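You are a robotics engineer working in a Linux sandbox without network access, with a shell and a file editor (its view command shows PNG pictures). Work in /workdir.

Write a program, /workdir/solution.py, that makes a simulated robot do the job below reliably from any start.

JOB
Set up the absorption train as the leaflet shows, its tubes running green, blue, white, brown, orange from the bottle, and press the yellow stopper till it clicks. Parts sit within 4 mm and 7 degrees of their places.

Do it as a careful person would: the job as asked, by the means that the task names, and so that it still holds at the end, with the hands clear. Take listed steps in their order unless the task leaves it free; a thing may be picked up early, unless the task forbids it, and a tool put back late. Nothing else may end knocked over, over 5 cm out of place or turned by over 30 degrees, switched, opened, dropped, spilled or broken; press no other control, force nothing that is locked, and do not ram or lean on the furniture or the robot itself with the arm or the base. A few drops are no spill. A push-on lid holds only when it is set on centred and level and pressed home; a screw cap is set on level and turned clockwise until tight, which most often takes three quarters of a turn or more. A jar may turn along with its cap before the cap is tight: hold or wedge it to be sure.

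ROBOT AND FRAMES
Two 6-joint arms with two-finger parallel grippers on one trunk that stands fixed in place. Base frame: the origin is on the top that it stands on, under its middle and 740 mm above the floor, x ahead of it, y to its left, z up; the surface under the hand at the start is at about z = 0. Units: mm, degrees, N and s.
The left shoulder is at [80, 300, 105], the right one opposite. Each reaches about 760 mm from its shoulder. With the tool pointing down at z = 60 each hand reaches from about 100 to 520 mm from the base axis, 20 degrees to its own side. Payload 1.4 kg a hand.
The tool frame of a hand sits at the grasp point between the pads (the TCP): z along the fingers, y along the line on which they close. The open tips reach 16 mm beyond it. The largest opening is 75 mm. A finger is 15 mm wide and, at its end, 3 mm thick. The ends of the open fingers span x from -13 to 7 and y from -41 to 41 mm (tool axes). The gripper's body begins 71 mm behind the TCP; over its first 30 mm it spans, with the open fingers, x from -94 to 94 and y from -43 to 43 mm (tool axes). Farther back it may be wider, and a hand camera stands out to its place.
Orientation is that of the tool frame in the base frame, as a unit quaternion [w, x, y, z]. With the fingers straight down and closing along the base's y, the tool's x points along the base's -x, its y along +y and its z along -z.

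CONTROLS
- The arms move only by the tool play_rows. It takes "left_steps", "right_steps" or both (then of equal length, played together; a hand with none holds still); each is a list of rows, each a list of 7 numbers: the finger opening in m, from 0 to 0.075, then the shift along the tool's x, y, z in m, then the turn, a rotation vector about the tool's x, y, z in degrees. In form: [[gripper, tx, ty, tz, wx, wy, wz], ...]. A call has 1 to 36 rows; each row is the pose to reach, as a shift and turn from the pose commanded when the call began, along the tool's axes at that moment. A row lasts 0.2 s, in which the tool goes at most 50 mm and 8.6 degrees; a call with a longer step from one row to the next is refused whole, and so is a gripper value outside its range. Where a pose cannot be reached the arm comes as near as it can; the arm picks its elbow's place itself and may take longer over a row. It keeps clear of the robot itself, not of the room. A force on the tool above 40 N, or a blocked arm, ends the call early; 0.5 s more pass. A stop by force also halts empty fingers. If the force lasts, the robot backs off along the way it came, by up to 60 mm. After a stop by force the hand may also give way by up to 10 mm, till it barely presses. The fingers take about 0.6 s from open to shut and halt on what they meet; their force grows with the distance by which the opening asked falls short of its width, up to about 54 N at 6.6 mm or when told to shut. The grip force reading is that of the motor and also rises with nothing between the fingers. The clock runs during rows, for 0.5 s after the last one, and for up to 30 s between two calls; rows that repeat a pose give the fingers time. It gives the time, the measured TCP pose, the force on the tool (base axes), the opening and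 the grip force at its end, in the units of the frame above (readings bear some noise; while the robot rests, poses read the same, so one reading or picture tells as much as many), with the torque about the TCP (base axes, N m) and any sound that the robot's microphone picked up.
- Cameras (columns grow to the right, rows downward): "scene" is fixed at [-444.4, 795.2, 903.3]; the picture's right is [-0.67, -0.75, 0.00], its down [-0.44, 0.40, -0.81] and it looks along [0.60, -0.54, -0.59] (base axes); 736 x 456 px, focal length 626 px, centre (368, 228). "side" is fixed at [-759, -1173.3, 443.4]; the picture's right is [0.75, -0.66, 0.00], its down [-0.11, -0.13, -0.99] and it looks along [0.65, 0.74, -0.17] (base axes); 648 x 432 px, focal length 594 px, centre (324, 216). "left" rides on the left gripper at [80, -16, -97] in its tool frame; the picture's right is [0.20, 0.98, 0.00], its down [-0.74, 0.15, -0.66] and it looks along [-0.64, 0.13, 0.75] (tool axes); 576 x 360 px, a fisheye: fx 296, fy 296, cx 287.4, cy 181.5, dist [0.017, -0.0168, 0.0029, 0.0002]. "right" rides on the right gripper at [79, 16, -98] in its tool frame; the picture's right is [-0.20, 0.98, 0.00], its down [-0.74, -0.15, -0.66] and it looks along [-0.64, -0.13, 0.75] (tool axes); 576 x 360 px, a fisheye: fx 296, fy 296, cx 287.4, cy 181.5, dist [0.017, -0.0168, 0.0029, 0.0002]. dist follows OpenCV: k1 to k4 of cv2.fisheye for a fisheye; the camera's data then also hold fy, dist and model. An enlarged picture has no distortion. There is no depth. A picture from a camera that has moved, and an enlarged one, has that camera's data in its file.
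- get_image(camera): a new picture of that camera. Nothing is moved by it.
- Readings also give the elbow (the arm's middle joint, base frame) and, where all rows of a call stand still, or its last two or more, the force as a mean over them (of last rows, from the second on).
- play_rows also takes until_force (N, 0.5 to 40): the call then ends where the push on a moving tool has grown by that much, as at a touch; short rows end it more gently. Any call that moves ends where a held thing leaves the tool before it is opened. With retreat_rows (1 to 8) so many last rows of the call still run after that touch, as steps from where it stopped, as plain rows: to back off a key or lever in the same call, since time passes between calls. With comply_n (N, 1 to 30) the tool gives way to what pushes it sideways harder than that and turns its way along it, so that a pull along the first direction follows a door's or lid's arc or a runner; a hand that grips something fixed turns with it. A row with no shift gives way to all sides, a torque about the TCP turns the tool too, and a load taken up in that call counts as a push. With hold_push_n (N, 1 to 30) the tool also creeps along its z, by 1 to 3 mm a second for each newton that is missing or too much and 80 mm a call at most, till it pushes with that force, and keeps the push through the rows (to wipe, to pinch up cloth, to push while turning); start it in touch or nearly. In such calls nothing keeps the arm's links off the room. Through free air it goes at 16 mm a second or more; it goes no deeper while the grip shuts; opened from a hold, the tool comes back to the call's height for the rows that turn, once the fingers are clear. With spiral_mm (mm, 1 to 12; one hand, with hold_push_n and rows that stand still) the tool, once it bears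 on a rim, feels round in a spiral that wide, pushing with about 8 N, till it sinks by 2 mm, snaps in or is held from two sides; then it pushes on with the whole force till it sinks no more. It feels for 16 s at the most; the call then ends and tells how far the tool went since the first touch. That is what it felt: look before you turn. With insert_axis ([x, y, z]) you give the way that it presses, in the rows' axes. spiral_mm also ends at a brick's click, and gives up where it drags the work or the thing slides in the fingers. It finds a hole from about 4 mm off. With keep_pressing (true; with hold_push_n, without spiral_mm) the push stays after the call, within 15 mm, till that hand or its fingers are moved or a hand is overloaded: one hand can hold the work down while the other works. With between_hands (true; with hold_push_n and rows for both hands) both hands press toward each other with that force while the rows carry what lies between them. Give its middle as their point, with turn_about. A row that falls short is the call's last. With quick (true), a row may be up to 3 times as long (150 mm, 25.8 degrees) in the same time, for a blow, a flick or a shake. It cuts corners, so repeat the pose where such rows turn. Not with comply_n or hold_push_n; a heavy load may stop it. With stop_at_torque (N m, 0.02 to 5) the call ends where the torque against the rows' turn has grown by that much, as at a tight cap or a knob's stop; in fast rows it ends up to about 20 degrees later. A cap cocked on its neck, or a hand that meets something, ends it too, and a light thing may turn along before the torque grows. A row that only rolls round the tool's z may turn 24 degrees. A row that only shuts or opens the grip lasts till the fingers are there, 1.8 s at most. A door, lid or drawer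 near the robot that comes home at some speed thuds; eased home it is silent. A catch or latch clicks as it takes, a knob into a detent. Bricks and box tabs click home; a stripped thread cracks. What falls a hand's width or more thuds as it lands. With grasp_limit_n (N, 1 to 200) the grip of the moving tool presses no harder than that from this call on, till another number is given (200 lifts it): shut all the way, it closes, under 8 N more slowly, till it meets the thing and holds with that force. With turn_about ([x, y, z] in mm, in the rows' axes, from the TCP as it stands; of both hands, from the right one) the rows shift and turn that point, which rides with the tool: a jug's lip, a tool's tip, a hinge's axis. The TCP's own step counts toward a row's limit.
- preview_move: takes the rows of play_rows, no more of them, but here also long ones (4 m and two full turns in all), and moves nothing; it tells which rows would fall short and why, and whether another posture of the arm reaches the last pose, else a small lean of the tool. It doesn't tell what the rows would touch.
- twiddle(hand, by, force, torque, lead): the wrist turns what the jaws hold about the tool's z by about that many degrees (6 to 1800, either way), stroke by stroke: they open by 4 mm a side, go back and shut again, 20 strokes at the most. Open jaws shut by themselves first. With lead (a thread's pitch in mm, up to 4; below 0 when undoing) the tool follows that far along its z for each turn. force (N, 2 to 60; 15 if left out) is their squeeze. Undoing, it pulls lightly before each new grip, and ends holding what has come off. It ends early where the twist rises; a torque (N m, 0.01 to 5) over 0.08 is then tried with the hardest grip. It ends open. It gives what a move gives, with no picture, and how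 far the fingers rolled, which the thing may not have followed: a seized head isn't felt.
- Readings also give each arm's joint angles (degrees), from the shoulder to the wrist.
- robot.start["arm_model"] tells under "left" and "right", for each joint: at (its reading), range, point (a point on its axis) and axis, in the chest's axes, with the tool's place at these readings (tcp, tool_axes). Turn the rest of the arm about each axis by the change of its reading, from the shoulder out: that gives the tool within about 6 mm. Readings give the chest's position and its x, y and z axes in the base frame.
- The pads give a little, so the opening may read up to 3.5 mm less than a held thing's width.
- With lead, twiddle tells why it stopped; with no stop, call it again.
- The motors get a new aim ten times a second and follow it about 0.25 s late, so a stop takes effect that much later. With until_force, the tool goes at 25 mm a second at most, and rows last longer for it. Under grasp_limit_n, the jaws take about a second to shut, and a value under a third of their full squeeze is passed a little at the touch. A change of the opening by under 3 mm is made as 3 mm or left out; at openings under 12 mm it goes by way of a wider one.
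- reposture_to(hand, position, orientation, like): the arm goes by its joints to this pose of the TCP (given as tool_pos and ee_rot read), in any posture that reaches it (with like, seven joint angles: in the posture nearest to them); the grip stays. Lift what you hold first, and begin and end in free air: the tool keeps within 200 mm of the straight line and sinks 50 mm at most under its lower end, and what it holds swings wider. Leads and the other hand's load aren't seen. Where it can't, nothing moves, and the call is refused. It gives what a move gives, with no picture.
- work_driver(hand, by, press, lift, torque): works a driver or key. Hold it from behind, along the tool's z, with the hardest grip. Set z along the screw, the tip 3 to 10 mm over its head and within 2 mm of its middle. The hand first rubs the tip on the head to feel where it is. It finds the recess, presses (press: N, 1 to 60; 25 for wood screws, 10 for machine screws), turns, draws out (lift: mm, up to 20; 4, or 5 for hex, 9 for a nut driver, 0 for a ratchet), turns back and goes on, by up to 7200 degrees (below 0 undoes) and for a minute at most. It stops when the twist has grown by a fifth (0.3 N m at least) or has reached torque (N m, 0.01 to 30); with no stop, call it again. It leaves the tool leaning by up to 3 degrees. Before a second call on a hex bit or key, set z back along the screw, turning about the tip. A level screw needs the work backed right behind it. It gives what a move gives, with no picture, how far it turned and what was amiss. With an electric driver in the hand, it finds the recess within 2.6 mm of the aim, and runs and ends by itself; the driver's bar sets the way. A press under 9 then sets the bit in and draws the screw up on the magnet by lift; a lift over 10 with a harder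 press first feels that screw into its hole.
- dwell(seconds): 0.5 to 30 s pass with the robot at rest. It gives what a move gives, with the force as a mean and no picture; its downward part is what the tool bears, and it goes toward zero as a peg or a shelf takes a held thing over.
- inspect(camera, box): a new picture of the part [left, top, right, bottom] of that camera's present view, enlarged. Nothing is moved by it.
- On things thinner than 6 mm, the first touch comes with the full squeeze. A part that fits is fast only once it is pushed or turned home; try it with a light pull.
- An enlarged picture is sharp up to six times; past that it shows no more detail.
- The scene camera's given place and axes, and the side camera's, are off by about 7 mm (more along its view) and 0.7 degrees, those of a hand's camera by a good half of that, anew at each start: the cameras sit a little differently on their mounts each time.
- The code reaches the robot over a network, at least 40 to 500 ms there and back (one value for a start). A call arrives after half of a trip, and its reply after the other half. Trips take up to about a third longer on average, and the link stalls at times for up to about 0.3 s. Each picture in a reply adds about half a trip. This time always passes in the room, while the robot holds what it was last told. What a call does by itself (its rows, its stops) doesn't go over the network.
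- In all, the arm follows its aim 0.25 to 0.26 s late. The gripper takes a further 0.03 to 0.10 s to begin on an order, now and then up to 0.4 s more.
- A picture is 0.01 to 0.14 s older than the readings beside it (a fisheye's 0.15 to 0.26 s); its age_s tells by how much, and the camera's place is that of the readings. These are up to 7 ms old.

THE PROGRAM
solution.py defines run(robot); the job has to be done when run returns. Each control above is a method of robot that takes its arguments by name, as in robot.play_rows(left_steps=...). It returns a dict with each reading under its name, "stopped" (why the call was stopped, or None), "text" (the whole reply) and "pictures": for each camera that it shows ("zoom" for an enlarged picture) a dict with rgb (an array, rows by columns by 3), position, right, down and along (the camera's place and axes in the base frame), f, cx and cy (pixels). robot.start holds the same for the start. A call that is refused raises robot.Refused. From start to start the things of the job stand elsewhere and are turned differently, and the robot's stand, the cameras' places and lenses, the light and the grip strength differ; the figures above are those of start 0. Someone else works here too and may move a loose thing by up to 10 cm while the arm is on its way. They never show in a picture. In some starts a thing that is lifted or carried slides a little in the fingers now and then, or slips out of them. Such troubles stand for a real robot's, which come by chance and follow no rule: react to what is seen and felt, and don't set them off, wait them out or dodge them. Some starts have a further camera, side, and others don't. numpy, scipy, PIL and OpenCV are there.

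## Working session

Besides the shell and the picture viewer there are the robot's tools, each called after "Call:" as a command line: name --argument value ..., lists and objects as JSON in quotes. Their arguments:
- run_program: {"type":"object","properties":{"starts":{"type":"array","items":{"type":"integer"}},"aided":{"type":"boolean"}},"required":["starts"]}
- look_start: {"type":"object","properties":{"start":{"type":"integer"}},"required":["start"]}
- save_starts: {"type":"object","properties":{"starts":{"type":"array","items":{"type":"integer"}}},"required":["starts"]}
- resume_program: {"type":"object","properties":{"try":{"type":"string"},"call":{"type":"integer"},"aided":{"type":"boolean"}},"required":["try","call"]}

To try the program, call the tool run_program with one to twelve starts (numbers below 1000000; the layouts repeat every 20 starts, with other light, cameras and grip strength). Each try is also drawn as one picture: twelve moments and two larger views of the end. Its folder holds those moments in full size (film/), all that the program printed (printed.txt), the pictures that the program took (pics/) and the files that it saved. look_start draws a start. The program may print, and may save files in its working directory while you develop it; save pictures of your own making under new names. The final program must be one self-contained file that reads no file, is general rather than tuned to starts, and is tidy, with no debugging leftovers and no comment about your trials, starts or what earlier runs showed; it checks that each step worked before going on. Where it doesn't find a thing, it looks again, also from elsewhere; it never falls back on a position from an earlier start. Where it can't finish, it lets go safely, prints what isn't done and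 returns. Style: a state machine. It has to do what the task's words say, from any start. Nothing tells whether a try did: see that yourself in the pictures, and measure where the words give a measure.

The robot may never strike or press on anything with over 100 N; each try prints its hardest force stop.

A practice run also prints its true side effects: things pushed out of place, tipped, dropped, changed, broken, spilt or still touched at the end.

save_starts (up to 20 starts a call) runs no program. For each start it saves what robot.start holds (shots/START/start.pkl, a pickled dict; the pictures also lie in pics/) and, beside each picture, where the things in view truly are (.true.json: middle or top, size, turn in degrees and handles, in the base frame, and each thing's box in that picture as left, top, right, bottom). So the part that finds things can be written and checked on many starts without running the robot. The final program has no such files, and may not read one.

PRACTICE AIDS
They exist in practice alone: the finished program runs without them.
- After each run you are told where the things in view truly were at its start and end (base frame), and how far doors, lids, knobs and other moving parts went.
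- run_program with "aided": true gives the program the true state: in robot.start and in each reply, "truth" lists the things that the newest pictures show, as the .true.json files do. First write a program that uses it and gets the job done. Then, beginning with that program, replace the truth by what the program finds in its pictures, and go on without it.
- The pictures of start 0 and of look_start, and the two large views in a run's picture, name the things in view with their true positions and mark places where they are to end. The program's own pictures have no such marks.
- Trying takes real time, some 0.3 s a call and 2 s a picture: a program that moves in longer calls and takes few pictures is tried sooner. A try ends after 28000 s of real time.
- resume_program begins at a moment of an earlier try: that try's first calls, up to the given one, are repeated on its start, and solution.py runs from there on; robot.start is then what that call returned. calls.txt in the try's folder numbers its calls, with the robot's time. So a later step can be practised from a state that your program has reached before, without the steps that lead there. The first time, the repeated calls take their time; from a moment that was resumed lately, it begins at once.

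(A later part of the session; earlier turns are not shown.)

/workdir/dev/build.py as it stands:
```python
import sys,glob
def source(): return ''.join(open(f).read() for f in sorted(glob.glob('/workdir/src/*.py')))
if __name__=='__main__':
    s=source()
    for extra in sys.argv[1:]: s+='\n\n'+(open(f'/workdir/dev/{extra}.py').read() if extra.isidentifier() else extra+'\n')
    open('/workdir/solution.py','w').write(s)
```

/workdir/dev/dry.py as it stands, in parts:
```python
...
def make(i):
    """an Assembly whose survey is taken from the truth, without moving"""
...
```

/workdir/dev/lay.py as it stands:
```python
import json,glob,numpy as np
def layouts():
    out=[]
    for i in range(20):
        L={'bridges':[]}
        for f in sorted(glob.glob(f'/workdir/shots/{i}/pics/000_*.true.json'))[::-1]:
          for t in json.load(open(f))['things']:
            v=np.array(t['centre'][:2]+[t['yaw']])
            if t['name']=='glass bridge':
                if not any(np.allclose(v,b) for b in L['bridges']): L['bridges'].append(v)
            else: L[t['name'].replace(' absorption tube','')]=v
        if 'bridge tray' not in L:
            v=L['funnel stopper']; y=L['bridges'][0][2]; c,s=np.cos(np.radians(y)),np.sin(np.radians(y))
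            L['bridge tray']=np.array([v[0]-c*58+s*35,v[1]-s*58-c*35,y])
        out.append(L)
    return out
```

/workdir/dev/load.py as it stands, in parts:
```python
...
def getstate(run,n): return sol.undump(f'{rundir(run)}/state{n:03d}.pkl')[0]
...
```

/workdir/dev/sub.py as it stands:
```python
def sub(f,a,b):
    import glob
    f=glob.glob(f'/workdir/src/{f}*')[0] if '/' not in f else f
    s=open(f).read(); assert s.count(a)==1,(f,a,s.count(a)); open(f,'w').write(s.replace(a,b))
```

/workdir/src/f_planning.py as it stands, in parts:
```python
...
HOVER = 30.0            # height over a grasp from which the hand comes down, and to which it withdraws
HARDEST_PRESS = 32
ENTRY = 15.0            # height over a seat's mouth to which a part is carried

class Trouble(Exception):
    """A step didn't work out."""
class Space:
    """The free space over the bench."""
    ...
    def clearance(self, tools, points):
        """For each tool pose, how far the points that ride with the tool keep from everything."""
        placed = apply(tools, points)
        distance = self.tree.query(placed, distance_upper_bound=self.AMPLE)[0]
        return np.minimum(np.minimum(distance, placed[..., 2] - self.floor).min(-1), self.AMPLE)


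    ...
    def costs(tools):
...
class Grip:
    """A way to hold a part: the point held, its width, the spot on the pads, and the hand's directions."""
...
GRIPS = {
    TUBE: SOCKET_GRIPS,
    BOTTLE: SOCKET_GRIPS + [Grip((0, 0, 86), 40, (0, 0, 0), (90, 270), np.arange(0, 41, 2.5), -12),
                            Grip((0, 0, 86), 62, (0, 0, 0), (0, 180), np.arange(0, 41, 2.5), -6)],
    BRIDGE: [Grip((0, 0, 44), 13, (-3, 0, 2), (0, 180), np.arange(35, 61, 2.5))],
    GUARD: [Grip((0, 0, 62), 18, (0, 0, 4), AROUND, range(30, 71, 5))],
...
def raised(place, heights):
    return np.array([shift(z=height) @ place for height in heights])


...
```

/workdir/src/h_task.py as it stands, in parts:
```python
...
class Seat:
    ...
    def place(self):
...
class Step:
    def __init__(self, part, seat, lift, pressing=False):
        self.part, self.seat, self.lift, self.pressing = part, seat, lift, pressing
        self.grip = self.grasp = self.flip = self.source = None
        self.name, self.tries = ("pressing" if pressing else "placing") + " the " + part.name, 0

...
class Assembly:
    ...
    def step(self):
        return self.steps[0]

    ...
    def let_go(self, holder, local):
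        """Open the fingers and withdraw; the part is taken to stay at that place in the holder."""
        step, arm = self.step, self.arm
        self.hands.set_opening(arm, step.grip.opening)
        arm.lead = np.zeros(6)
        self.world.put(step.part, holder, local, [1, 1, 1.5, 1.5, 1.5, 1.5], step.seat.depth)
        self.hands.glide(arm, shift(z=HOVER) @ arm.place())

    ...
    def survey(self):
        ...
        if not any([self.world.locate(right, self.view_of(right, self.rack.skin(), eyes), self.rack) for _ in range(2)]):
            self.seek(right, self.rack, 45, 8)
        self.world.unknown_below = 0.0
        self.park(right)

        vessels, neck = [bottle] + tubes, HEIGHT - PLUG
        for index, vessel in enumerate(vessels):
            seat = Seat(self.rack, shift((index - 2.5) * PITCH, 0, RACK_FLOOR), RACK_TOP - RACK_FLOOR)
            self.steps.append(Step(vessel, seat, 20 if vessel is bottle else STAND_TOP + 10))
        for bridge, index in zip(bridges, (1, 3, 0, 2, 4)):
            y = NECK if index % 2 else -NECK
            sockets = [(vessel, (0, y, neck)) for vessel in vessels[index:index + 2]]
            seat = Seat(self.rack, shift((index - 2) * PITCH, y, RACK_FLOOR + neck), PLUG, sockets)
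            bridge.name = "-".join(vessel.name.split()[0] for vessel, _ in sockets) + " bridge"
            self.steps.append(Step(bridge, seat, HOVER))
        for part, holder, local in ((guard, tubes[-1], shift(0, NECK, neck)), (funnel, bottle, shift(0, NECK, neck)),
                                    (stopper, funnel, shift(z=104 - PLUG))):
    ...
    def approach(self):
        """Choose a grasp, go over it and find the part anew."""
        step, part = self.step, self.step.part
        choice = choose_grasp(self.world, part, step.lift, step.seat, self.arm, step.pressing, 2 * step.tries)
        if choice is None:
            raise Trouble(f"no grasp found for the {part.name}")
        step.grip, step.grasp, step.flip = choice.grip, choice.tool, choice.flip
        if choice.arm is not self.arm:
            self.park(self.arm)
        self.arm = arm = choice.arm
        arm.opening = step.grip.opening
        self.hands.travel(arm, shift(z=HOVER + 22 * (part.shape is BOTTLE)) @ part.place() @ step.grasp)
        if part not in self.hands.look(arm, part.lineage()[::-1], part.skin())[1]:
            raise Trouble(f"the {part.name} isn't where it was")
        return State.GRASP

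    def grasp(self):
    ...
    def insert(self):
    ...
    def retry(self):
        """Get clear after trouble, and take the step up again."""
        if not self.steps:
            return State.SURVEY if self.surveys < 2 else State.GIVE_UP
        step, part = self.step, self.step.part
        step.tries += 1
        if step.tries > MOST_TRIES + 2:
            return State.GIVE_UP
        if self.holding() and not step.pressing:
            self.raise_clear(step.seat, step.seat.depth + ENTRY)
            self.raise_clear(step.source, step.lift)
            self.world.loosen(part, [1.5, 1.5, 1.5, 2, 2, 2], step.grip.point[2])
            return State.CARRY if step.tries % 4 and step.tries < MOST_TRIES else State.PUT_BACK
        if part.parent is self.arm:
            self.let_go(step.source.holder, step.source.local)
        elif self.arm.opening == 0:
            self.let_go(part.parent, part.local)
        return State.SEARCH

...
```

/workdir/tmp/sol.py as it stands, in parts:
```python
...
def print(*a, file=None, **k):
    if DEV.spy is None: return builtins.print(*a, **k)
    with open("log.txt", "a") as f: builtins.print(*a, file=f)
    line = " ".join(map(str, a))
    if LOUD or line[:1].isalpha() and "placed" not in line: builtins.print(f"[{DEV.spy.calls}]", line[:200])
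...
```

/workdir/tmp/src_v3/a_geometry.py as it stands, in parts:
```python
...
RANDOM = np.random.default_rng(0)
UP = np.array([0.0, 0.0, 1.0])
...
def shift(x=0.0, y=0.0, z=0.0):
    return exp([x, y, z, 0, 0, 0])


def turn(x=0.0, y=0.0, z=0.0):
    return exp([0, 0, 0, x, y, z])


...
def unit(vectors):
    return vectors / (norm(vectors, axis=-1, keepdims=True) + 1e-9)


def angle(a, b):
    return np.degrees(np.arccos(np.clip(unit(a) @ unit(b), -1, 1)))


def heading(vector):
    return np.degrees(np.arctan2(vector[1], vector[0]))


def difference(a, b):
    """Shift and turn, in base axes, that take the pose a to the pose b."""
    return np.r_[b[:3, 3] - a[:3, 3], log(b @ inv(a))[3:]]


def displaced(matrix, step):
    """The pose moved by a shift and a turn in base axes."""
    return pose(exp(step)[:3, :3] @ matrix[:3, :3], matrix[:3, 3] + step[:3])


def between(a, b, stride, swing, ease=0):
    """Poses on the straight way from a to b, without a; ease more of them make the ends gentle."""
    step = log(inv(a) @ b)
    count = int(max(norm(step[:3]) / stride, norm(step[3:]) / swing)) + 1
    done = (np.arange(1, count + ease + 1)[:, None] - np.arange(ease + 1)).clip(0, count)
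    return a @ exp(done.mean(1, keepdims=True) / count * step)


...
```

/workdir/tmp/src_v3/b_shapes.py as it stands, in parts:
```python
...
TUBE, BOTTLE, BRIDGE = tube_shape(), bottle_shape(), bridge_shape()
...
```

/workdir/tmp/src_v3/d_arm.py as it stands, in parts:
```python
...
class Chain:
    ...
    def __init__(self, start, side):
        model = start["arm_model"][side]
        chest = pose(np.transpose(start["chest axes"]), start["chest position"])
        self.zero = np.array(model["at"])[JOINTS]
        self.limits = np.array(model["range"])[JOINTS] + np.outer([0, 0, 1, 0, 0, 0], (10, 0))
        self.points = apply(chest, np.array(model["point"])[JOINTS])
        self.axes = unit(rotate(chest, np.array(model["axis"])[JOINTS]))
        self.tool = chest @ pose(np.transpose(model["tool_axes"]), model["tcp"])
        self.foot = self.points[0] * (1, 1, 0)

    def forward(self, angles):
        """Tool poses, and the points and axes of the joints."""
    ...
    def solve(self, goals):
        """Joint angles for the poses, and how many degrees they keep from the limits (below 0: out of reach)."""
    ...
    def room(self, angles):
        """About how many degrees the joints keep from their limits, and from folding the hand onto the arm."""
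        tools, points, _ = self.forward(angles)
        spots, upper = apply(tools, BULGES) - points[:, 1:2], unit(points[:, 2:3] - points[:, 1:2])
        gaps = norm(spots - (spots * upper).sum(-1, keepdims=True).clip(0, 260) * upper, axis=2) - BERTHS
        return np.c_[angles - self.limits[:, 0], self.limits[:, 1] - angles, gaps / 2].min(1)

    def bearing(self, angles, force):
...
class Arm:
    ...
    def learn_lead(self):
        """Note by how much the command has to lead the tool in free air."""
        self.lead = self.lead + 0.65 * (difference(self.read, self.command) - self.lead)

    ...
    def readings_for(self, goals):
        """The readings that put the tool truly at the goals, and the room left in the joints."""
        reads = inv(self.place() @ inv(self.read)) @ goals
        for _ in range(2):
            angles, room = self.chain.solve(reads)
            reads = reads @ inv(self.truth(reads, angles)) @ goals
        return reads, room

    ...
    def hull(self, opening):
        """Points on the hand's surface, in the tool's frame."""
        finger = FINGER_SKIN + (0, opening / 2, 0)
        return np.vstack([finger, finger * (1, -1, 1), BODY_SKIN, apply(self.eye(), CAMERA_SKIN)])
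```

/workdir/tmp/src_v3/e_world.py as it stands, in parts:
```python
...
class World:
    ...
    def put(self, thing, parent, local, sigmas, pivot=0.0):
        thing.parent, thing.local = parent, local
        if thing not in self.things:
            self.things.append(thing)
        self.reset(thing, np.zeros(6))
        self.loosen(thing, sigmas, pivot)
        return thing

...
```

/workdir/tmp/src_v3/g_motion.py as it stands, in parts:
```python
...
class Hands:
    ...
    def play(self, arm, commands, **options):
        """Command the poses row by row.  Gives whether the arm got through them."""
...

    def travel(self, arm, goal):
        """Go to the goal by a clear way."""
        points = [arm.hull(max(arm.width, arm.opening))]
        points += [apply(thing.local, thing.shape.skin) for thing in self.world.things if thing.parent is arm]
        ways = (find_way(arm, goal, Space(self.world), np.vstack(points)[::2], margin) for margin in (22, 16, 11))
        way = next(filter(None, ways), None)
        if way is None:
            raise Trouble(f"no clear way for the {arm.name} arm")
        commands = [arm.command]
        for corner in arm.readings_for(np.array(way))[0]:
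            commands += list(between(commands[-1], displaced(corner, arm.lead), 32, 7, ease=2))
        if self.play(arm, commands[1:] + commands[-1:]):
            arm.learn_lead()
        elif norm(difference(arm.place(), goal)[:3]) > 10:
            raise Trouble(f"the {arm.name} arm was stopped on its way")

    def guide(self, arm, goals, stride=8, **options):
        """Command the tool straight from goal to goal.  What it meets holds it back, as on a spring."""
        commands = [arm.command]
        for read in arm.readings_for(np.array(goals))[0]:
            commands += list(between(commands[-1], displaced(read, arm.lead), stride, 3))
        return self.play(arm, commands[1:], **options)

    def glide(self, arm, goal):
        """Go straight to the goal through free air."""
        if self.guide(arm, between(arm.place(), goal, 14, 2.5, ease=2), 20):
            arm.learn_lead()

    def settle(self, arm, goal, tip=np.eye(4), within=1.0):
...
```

View /workdir/runs/036_start19/film.png

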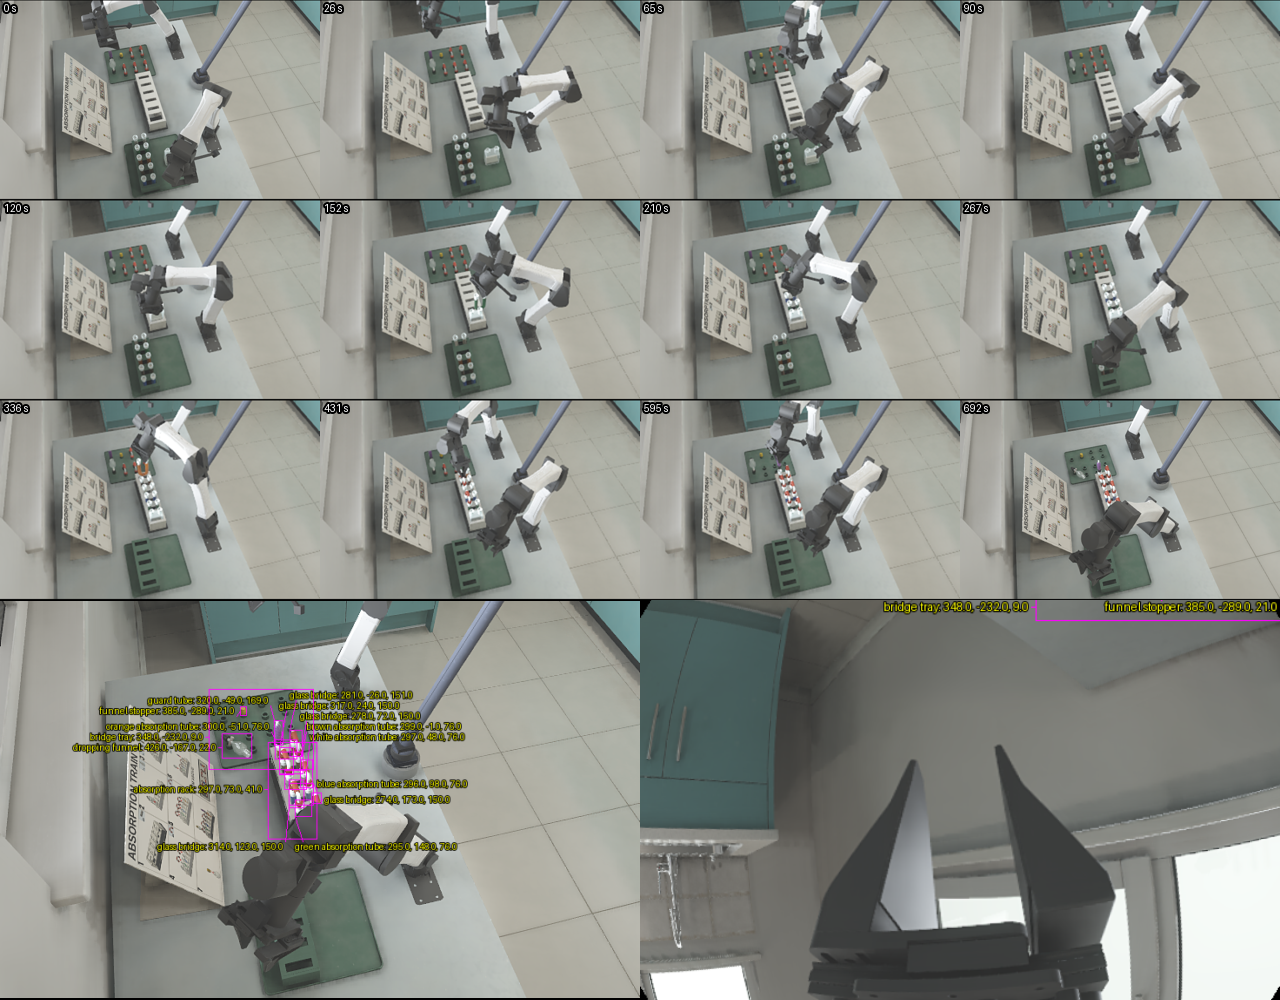

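```bash
cd /workdir && cat > tmp/q1.py <<'E'
import sys; sys.path.insert(0,'/workdir/dev')
from load import *
a=getstate('36.19',442); arm=a.arm; print(arm.angles,arm.chain.limits.T,arm.chain.room(arm.angles[None]))
def bend(ch,ang):
    _,p,_=ch.forward(ang); return np.degrees(np.arccos((unit(p[:,2]-p[:,1])*unit(p[:,3]-p[:,2])).sum(1))), norm(p[:,3]-p[:,1],axis=1)
print(bend(arm.chain,arm.angles[None]))
ang=np.tile(arm.angles,(8,1)); ang[:,2]=np.linspace(*arm.chain.limits[2],8); print(ang[:,2],bend(arm.chain,ang))
rows=[]
for d in sorted(glob.glob('/workdir/runs/03[26]_*')):
    M=pickle.load(open(d+'/moves.pkl','rb'))
    for side in ('left','right'):
        m=[x for x in M if x[1]==side]; ch=getattr(a,side).chain
        ang,room=ch.solve(np.array([x[3] for x in m])); b,r=bend(ch,ang)
        for x,bb,rr,an in zip(m,b,r,ang): rows.append((d[-7:],x[0],bb,rr,norm(difference(x[2],x[3])[:3]),x[5],an[2]))
import collections
for lo in range(0,160,10):
    s=[r for r in rows if lo<=r[2]<lo+10]
    if s: print(lo,len(s),'r',round(np.mean([r[3] for r in s])),'j',round(np.mean([r[6] for r in s])),'lag50/90/max',np.percentile([r[4] for r in s],[50,90,100]),'short',sum(not r[5] for r in s),dict(collections.Counter(r[0] for r in s)) if lo<60 else '')
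E
python3 tmp/q1.py
```

```text
[51.5 60.  29.5 47.5 87.7  5.1] [[-148.  -88.   12.  -88.    2. -118.]
 [ 173.  118.  175.   88.  178.  118.]] [17.5]
(array([15.75]), array([511.38]))
[ 12.    35.29  58.57  81.86 105.14 128.43 151.71 175.  ] (array([  1.75,  21.53,  44.82,  68.1 ,  91.39, 114.67, 137.96, 161.25]), array([516.18, 507.16, 477.28, 427.78, 360.69, 278.79, 185.5 ,  84.91]))
0 41 r 515 j 20 lag50/90/max [ 4.44 14.99 43.03] short 13 {'start13': 2, 'start14': 6, 'start16': 2, '_start5': 2, 'start18': 6, 'start19': 15, 'start20': 8}
10 130 r 512 j 29 lag50/90/max [  3.84  30.9  352.19] short 9 {'start10': 4, 'start12': 8, 'start13': 14, 'start14': 7, 'start15': 6, 'start16': 28, '_start5': 2, 'start17': 2, 'start18': 7, 'start19': 24, 'start20': 9, 'start21': 5, 'start22': 9, 'start23': 5}
20 240 r 503 j 39 lag50/90/max [3.19 6.3  9.07] short 0 {'start10': 31, 'start12': 25, 'start13': 17, 'start14': 18, 'start15': 22, 'start16': 17, '_start5': 14, 'start17': 7, 'start18': 9, 'start19': 8, 'start20': 21, 'start21': 11, 'start22': 20, 'start23': 20}
30 293 r 493 j 48 lag50/90/max [ 3.67  7.   11.77] short 0 {'start10': 20, 'start12': 15, 'start13': 28, 'start14': 20, 'start15': 20, 'start16': 29, '_start5': 8, 'start17': 14, 'start18': 29, 'start19': 16, 'start20': 22, 'start21': 31, 'start22': 19, 'start23': 22}
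40 250 r 478 j 58 lag50/90/max [ 3.11  5.91 11.25] short 0 {'start10': 11, 'start12': 13, 'start13': 15, 'start14': 16, 'start15': 21, 'start16': 25, '_start5': 13, 'start17': 22, 'start18': 16, 'start19': 15, 'start20': 12, 'start21': 23, 'start22': 16, 'start23': 32}
50 343 r 456 j 70 lag50/90/max [ 2.64  4.68 20.52] short 1 {'start10': 27, 'start12': 32, 'start13': 29, 'start14': 33, 'start15': 29, 'start16': 11, '_start5': 24, '_start8': 2, 'start17': 19, 'start18': 16, 'start19': 23, 'start20': 28, 'start21': 30, 'start22': 29, 'start23': 10, 'start28': 1}
60 583 r 434 j 79 lag50/90/max [ 2.28  4.69 21.09] short 1 
70 1011 r 409 j 89 lag50/90/max [ 2.22  6.4  68.29] short 1 
80 1092 r 381 j 99 lag50/90/max [ 2.33  5.87 68.29] short 0 
90 853 r 350 j 108 lag50/90/max [ 2.36  5.76 81.71] short 1 
100 518 r 316 j 118 lag50/90/max [  2.45   5.61 109.87] short 1 
110 253 r 279 j 128 lag50/90/max [ 2.45  4.01 31.65] short 0 
120 101 r 246 j 137 lag50/90/max [1.73 3.02 5.89] short 0 
```

```bash
cd /workdir && cat > tmp/e2.py <<'E'
import sys; sys.path.insert(0,'/workdir/dev')
from sub import sub
sub('d_',''' + np.outer([0, 0, 1, 0, 0, 0], (10, 0))''','')
sub('d_','''        """About how many degrees the joints keep from their limits, and from folding the hand onto the arm."""''','''        """About how many degrees the arm keeps from its joints' limits, from full stretch and from itself."""''')
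sub('d_','''        return np.c_[angles - self.limits[:, 0], self.limits[:, 1] - angles, gaps / 2].min(1)
''','''        slack = norm(points[:, [1, 3]] - points[:, 2:3], axis=2).sum(1) - norm(points[:, 3] - points[:, 1], axis=1) - 6
        return np.c_[angles - self.limits[:, 0], self.limits[:, 1] - angles, gaps / 2, slack / 2].min(1)
''')
sub('g_','''        if self.play(arm, commands[1:] + commands[-1:]):
            arm.learn_lead()
        elif norm(difference(arm.place(), goal)[:3]) > 10:
            raise''','''        if not self.move_freely(arm, commands[1:] + commands[-1:]) and norm(difference(arm.place(), goal)[:3]) > 10:
            raise''')
sub('g_','''    def travel(self, arm, goal):''','''    def move_freely(self, arm, commands):
        """Play a move that should meet nothing, and give way if it does.  Gives whether the arm got through."""
        if not self.play(arm, commands):
            return False
        if norm((difference(arm.read, arm.command) - arm.lead)[:3]) > 24:
            self.play(arm, between(arm.command, displaced(arm.read, arm.lead), 20, 5))
            raise Trouble(f"the {arm.name} arm was held back")
        arm.learn_lead()
        return True

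    @staticmethod
    def rows_to(arm, goals, stride, swing, ease=0):
        """The poses to command for the tool to go straight from goal to goal."""
        commands = [arm.command]
        for read in arm.readings_for(np.array(goals))[0]:
            commands += list(between(commands[-1], displaced(read, arm.lead), stride, swing, ease))
        return commands[1:]

    def travel(self, arm, goal):''')
sub('g_','''        commands = [arm.command]
        for corner in arm.readings_for(np.array(way))[0]:
            commands += list(between(commands[-1], displaced(corner, arm.lead), 32, 7, ease=2))
        if not self.move_freely(arm, commands[1:] + commands[-1:])''','''        commands = self.rows_to(arm, way, 32, 7, ease=2)
        if not self.move_freely(arm, commands + commands[-1:])''')
sub('g_','''    def guide(self, arm, goals, stride=8, **options):''','''    def guide(self, arm, goals, stride=8):''')
sub('g_','''        commands = [arm.command]
        for read in arm.readings_for(np.array(goals))[0]:
            commands += list(between(commands[-1], displaced(read, arm.lead), stride, 3))
        return self.play(arm, commands[1:], **options)
''','''        return self.play(arm, self.rows_to(arm, goals, stride, 3))
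''')
sub('g_','''        if self.guide(arm, between(arm.place(), goal, 14, 2.5, ease=2), 20):
            arm.learn_lead()
''','''        self.move_freely(arm, self.rows_to(arm, between(arm.place(), goal, 14, 2.5, ease=2), 20, 3))
''')
sub('h_','''        self.grip = self.grasp''','''        self.hover = BOTTLE_HOVER if part.shape is BOTTLE else HOVER
        self.grip = self.grasp''')
sub('h_','''        self.hands.glide(arm, shift(z=HOVER) @ arm.place())''','''        self.hands.glide(arm, shift(z=step.hover) @ arm.place())''')
sub('h_','''shift(z=HOVER + 22 * (part.shape is BOTTLE))''','''shift(z=step.hover)''')
sub('h_','''Step(vessel, seat, 20 if vessel is bottle''','''Step(vessel, seat, BOTTLE_HOVER if vessel is bottle''')
sub('f_','''HARDEST_PRESS = 32
''','''BOTTLE_HOVER = 54.0     # the same for the bottle, whose necks stand between the fingers
HARDEST_PRESS = 32
''')
sub('h_','''        elif self.arm.opening == 0:
''','''        elif step.grip and norm(difference(self.arm.place(), part.place() @ step.grasp)[:3]) < 22:
''')
E
python3 tmp/e2.py && sed -i 's/if st.part.shape in (FUNNEL,STOPPER,BOTTLE) or st.part.name in(.green tube.,.orange tube.):/if True:/; s/out.append(st.part.name\[:1\]+.:.+desc(st.part,g,st.seat.place()))/out.append(st.part.name[:1]+":"+desc(st.part,g,st.seat.place())) if g is None or g.cost>8 or st.part.shape in (FUNNEL,STOPPER,BOTTLE) else None/' dev/dry.py && time python3 dev/dry.py; grep -B22 -A3 "funnel doesn't go in" runs/036_start23/log.txt | cut -c1-170
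```

```text
 0 b:l   2> -2 t13 c-7 | g:r  90> 88 t35 c 9 | f:r  60> 58 t50 c12 | s:r  60> 58 t58 c 9 | s:l  -9> -9 t33 c16
 1 b:l   1> -4 t13 c-7 | g:r -88> 86 t38 c11 | f:r  62> 56 t50 c12 | s:r  62> 56 t58 c10 | s:l -34>-34 t33 c16
 2 b:l  -3> -2 t13 c-7 | g:r  90> 88 t35 c 9 | f:r  68> 66 t50 c10 | s:r  60> 58 t55 c 8 | s:l -39>-39 t35 c17
 3 b:l  -4> -3 t13 c-7 | g:r -90> 87 t35 c10 | f:r  68> 65 t45 c 9 | s:r  60> 57 t55 c 6 | s:l -18>-18 t38 c18
 4 b:l   2>  0 t13 c-7 | g:r -90> 90 t35 c10 | f:r  60> 60 t45 c 8 | s:r  60> 60 t53 c 6 | s:l -60>-60 t45 c18
 5 b:l   0> -2 t10 c-6 | g:r -90> 88 t35 c10 | f:r  60> 58 t40 c 4 | s:r  60> 58 t48 c 5 | s:l -54>-54 t38 c17
 6 b:l   2> -4 t13 c-7 | f:l -60>-64 t40 c 6 | s:l -52>-56 t50 c 6 | s:l  18> 18 t50 c16
 7 b:l  -2> -6 t13 c-7 | f:l -37>-43 t30 c 5 | s:l -30>-36 t43 c 5 | s:l  32> 32 t50 c16
 8 b:l -43>-41 t30 c16 | o:l -58>-56 t35 c11 | g:r -90> 94 t35 c12 | b:r  90> 94 t35 c 9 | f:r  45> 49 t30 c 3 | s:r  60> 64 t38 c 4 | s:l -64>-64 t38 c18
 9 b:l   0> -1 t10 c-7 | b:r  88> 89 t55 c 9 | f:l -47>-46 t40 c 6 | s:l -39>-38 t45 c 5 | s:l -16>-16 t35 c15
10 b:l   3>  4 t13 c-7 | g:r  90> 94 t35 c 9 | f:r  75> 79 t50 c11 | s:r  60> 64 t55 c 8 | s:l -41>-41 t35 c16
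11 b:l   0>  4 t15 c-7 | f:l -37>-33 t30 c 5 | s:l -30>-26 t43 c 5 | s:l -33>-33 t60 c17
12 b:l   1>  0 t10 c-7 | f:l -37>-37 t45 c10 | s:l -60>-60 t53 c 6 | s:l -22>-22 t35 c15
13 b:l   0>  2 t13 c-7 | g:r  90> 92 t35 c 9 | f:r  60> 62 t50 c10 | s:r  60> 62 t55 c 6 | s:l -35>-35 t33 c16
14 b:l   3> -2 t13 c-7 | g:r -90> 88 t38 c12 | f:r  68> 66 t50 c12 | s:r  60> 58 t58 c11 | s:l -25>-25 t33 c16
15 b:l   2>  6 t13 c-7 | g:r  90> 96 t35 c10 | f:r  60> 66 t50 c11 | s:r  45> 51 t58 c 8 | s:l -39>-39 t35 c16
16 b:l  -1> -2 t10 c-7 | g:r  90> 88 t53 c 9 | b:NONE | f:l -45>-47 t40 c 6 | s:l -37>-39 t45 c 5 | s:l  13> 13 t38 c16
17 b:l  -3>  4 t 8 c-5 | g:r -90> 94 t35 c10 | f:r  60> 64 t40 c 4 | s:r  60> 64 t45 c 5 | s:l -33>-33 t35 c17
18 b:l   0>  0 t13 c-7 | g:r  90> 90 t35 c 9 | f:r  60> 60 t50 c10 | s:r  60> 60 t55 c 7 | s:l  -7> -7 t35 c16
19 b:l  -1>  1 t13 c-7 | f:r  68> 68 t50 c10 | s:r  61> 61 t55 c 9 | s:l -14>-14 t35 c17
== lift funnel call 418 t=591.0
  (419) r n=5 at [ 395.1 -211.5   98.6] lag [-2.   0.4 -4.8 -0.   0.6  0.3] F [ 0.4  0.3 -1.1] w 32.7 g 53.4   
  (420) r n=1 at [ 395.2 -211.5   98.6] lag [-1.9  0.4 -4.8 -0.   0.6  0.3] F [ 0.4 -0.3 -1. ] w 32.7 g 53.9   
    [421] r funnel 0.63 d=[-0.8  0.9  1.7  0.5  0.1  4.5]
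  (422) r n=3 at [ 395.5 -211.9  104.5] lag [-1.   0.  -3.1 -0.   0.5  0.1] F [-1.4  0.  -1. ] w 32.7 g 54.2   
== carry funnel call 422 t=595.1
  (423) r n=25 at [297.4 184.8 222.2] lag [ 1.  -1.9 -4.1 -0.9  0.5 -0.1] F [3.6 7.3 3.8] w 32.7 g 54.4   
  (424) r n=1 at [295.7 185.5 220.7] lag [-0.7 -1.1 -5.5 -1.1  0.5  0.2] F [0.8 1.8 0.6] w 32.7 g 54.0   
  (425) r n=1 at [295.7 185.6 220.7] lag [-0.7 -1.1 -5.5 -1.1  0.5  0.2] F [1.  1.8 0.2] w 32.7 g 54.0   
    [426] r rack 0.00 d=[ 0.  0.  0. -0.  0.  0.]
    [426] r bottle 0.86 d=[-0.2 -0.6  0.  -0.1 -0.   0. ]
    [426] r funnel 0.59 d=[ 0.1 -0.1  0.1 -0.3 -0.3 -0. ]
== insert funnel call 426 t=603.0
  (427) r n=3 at [295.1 186.9 216.2] lag [ 1.  -1.1 -7.3 -1.2  0.5  0. ] F [-1.1 -4.3 -3.6] w 32.7 g 53.7   
  (428) r n=1 at [295.1 186.9 216.5] lag [ 1.  -1.1 -7.  -1.2  0.5  0. ] F [ 0.1  0.4 -1.1] w 32.7 g 53.9   
    [429] r rack 0.00 d=[-0.  0.  0.  0. -0. -0.]
    [429] r bottle 0.85 d=[-0.2 -0.4  0.1 -0.1  0.  -0. ]
    [429] r funnel 0.57 d=[ 0.1 -0.   0.1 -0.1 -0.3  0.2]
  (430) r n=3 at [296.5 186.4 210.4] lag [ 3.1 -1.5 -6.4 -1.1  0.5 -0.3] F [-1.9 -3.7 -3.8] w 32.7 g 53.7   
  (431) r n=3 at [294.  187.6 210.8] lag [ 2.2 -0.5 -6.1 -1.1  0.3 -0.2] F [ 0.2  0.5 -0.8] w 32.7 g 53.7   
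  (432) r n=4 at [292.9 187.7 203.1] lag [ 1.2 -0.2  1.2 -0.4 -0.1 -0.3] F [1.5 0.7 1.1] w 32.7 g 53.5   
  in 7.4
insert: the funnel doesn't go in
== retry funnel call 432 t=609.9
  (433) r n=4 at [291.6 186.6 227.2] lag [ 1.  -2.1 -1.7 -0.6  0.1 -0.2] F [ 0.4 -1.9 -1.9] w 32.7 g 54.3   
== carry funnel call 433 t=611.3
real	1m57.217s
user	1m57.361s
sys	0m0.120s
```

```bash
cd /workdir && cat > tmp/q2.py <<'E'
import sys; sys.path.insert(0,'/workdir/dev')
from dry import *
def table(a,st,grips):
  for arm in a.world.arms:
    for grip in grips:
      for ht in (0,1)[:1+(st.part.shape is BRIDGE)]:
        flip=turn(z=180*ht); S=np.vstack([raised(st.part.place(),(0,HOVER,st.lift)),raised(st.seat.place()@flip,(0,HOVER,st.seat.depth+ENTRY))])
        for t in grip.tools:
            tools=S@t; r=arm.readings_for(tools)[1]
            if r.min()>-6: print(arm.name,ht,f'az {heading(tools[0,:3,2]):.0f} t {angle(tools[0,:3,2],-UP):.0f}',r.round(0),'clear',Space(a.world,st.part).clearance(tools,arm.hull(grip.opening)).round(0))
for i in (16,9):
  a=make(i)
  for st in a.steps:
    if st.part.name.startswith('bottle-green'):
        print(i,st.part.name,st.part.place()[:3,3],st.seat.place()[:3,3]); table(a,st,[Grip((0, 0, 44), 13, (-3, 0, 2), (0, 180), np.arange(20, 76, 5))])
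    a.world.put(st.part,st.seat.holder,st.seat.local,np.ones(6))
a=make(8); st=a.steps[0]; table(a,st,GRIPS[BOTTLE][-2:])
E
python3 tmp/q2.py
```

```text
16 bottle-green bridge [ 270. -102.    5.] [285.5 272.6 125. ]
right 0 az 90 t 55 [32. 37. 37.  9.  1.  2.] clear [ 8. 22. 22.  8. 22. 22.]
right 0 az 90 t 60 [29. 33. 33. 19. 11. 12.] clear [ 1. 22. 22.  3. 22. 22.]
right 0 az 90 t 65 [26. 28. 28. 28. 21. 22.] clear [-3. 11. 11.  2. 14. 12.]
right 0 az 90 t 70 [22. 22. 22. 37. 30. 31.] clear [-15.   3.   3.   1.   4.   4.]
right 0 az 90 t 75 [17. 17. 17. 46. 39. 40.] clear [-27.   1.   1.   1.   1.   1.]
9 bottle-green bridge [ 269.08 -106.07    5.  ] [296.75 245.32 125.  ]
left 0 az -92 t 20 [35. 29. 29.  4. -3. -3.] clear [14. 16. 16. 21. 22. 22.]
left 0 az -92 t 25 [44. 37. 37.  3. -4. -3.] clear [15. 13. 13. 22. 22. 22.]
left 0 az -92 t 30 [51. 45. 45.  2. -4. -4.] clear [ 8. 12. 12. 22. 22. 22.]
left 0 az -92 t 35 [59. 52. 52.  1. -6. -5.] clear [ 2. 14. 14. 22. 22. 22.]
right 0 az 88 t 50 [33. 38. 38.  6. -2. -1.] clear [20. 22. 22. 10. 22. 22.]
right 0 az 88 t 55 [30. 35. 35. 16.  8.  9.] clear [ 8. 22. 22.  8. 22. 22.]
right 0 az 88 t 60 [27. 32. 32. 26. 18. 19.] clear [ 1. 22. 22.  2. 22. 22.]
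right 0 az 88 t 65 [24. 29. 29. 36. 28. 29.] clear [-2. 12. 12.  2. 14. 12.]
right 0 az 88 t 70 [21. 23. 23. 45. 37. 38.] clear [-15.   2.   2.   1.   3.   3.]
right 0 az 88 t 75 [18. 18. 18. 53. 46. 47.] clear [-26.   2.   2.   1.   2.   1.]
left 0 az -88 t 0 [10.  6.  1. 17. 11. -1.] clear [22. 22. 22.  7. 22. 22.]
left 0 az -88 t 3 [10.  6.  1. 19. 13.  1.] clear [22. 22. 22.  7. 22. 22.]
left 0 az -88 t 5 [10.  6.  1. 21. 14.  3.] clear [22. 22. 22.  7. 22. 22.]
left 0 az -88 t 8 [10.  6.  1. 23. 16.  5.] clear [22. 22. 22.  6. 22. 22.]
left 0 az -88 t 10 [10.  6.  1. 25. 18.  7.] clear [22. 22. 22.  6. 22. 22.]
left 0 az -88 t 13 [10.  6.  1. 27. 20.  9.] clear [22. 22. 22.  6. 22. 22.]
left 0 az -88 t 15 [10.  5.  0. 29. 22. 11.] clear [22. 22. 22.  6. 22. 22.]
left 0 az -88 t 18 [10.  5. -0. 31. 24. 13.] clear [22. 22. 22.  7. 22. 22.]
left 0 az -88 t 20 [10.  4. -1. 33. 26. 15.] clear [22. 22. 22.  7. 22. 22.]
left 0 az -88 t 23 [ 9.  3. -2. 35. 28. 17.] clear [22. 22. 22.  6. 22. 22.]
left 0 az -88 t 25 [ 9.  2. -3. 37. 30. 19.] clear [22. 22. 22.  6. 22. 22.]
left 0 az -88 t 28 [ 7.  1. -4. 39. 32. 21.] clear [22. 22. 22.  6. 22. 22.]
left 0 az -88 t 30 [ 6. -0. -5. 40. 34. 23.] clear [22. 22. 22.  6. 22. 22.]
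```

```bash
cd /workdir && cat > tmp/e3.py <<'E'
import sys; sys.path.insert(0,'/workdir/dev')
from sub import sub
sub('f_','''BOTTLE_HOVER = 54.0 ''','''BOTTLE_HOVER = 50.0 ''')
sub('h_','''shift(z=step.hover) @ arm.place())''','''shift(z=1.2 * step.hover) @ arm.place())''')
sub('f_','''    tight = np.minimum(space.clearance(ends, points), 8)
''','''    tight, cramped = np.minimum(space.clearance(ends, points), 8), np.maximum(arm.readings_for(ends)[1], -1)
''')
sub('f_','''        good = arm.readings_for(poses)[1] > 0.3
''','''        good = arm.readings_for(poses)[1] > np.minimum((cramped + 0.03 * distances).min(1), 2) - 1
''')
sub('f_','''            costs = grip.costs[near] + 0.6 * np.maximum(0, 9 - rooms) + 4 * half_turns + 2 * (arm is not usual)
            costs += RANDOM''','''            costs = grip.costs[near] + np.interp(rooms, (0, 3, 9), (9, 3, 0)) + 4 * half_turns + 2 * (arm is not usual)
            costs += RANDOM''')
sub('f_','''if room > 1.5 and cost''','''if room > 0 and cost''')
sub('f_','''        if clearance > 3.5:
            grasp.cost += 0.8 * max(0, 11 - clearance)
''','''        if clearance > 2:
            grasp.cost += np.interp(clearance, (2, 4, 11), (14, 5.6, 0))
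''')
sub('f_','''(0, 180), np.arange(35, 61, 2.5))]''','''(0, 180), np.arange(35, 61, 1.25))]''')
E
python3 tmp/e3.py && time python3 dev/dry.py 5 8 9 16 17 19 7 11 14
```

```text
 5 b:l   0> -2 t10 c-7 | g:r -90> 88 t35 c10 | f:r  60> 58 t40 c 4 | s:r  60> 58 t48 c 5 | s:l -54>-54 t38 c17
 8 b:l -88>-86 t 5 c 3 | o:l -50>-49 t35 c11 | g:r -90> 94 t35 c12 | b:r  90> 94 t35 c 9 | f:r  45> 49 t30 c 3 | s:r  60> 64 t38 c 4 | s:l -64>-64 t38 c18
 9 b:l   0> -1 t10 c-8 | b:r  88> 89 t55 c 8 | f:l -47>-46 t40 c 6 | s:l -39>-38 t45 c 5 | s:l -16>-16 t35 c15
16 b:l  -1> -2 t10 c-7 | b:r  90> 88 t56 c13 | f:l -45>-47 t40 c 6 | s:l -37>-39 t45 c 5 | s:l  13> 13 t38 c16
17 b:l  -3>  4 t 8 c-6 | g:r -90> 94 t35 c10 | f:r  60> 64 t40 c 4 | s:r  60> 64 t45 c 5 | s:l -33>-33 t35 c17
19 b:l  -1>  1 t13 c-7 | f:r  68> 68 t50 c10 | s:r  61> 61 t55 c 9 | s:l -14>-14 t35 c17
 7 b:l  -2> -6 t13 c-7 | f:l -37>-43 t30 c 5 | s:l -30>-36 t43 c 5 | s:l  32> 32 t50 c16
11 b:l   0>  4 t15 c-7 | f:l -37>-33 t30 c 5 | s:l -30>-26 t43 c 5 | s:l -33>-33 t60 c17
14 b:l   3> -2 t13 c-7 | g:r -90> 88 t38 c12 | f:r  68> 66 t50 c12 | s:r  60> 58 t58 c11 | s:l -25>-25 t33 c16
real	0m56.297s
user	0m56.699s
sys	0m0.080s
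```

```bash
cd /workdir && python3 dev/build.py tail
```

```text
(no output)
```

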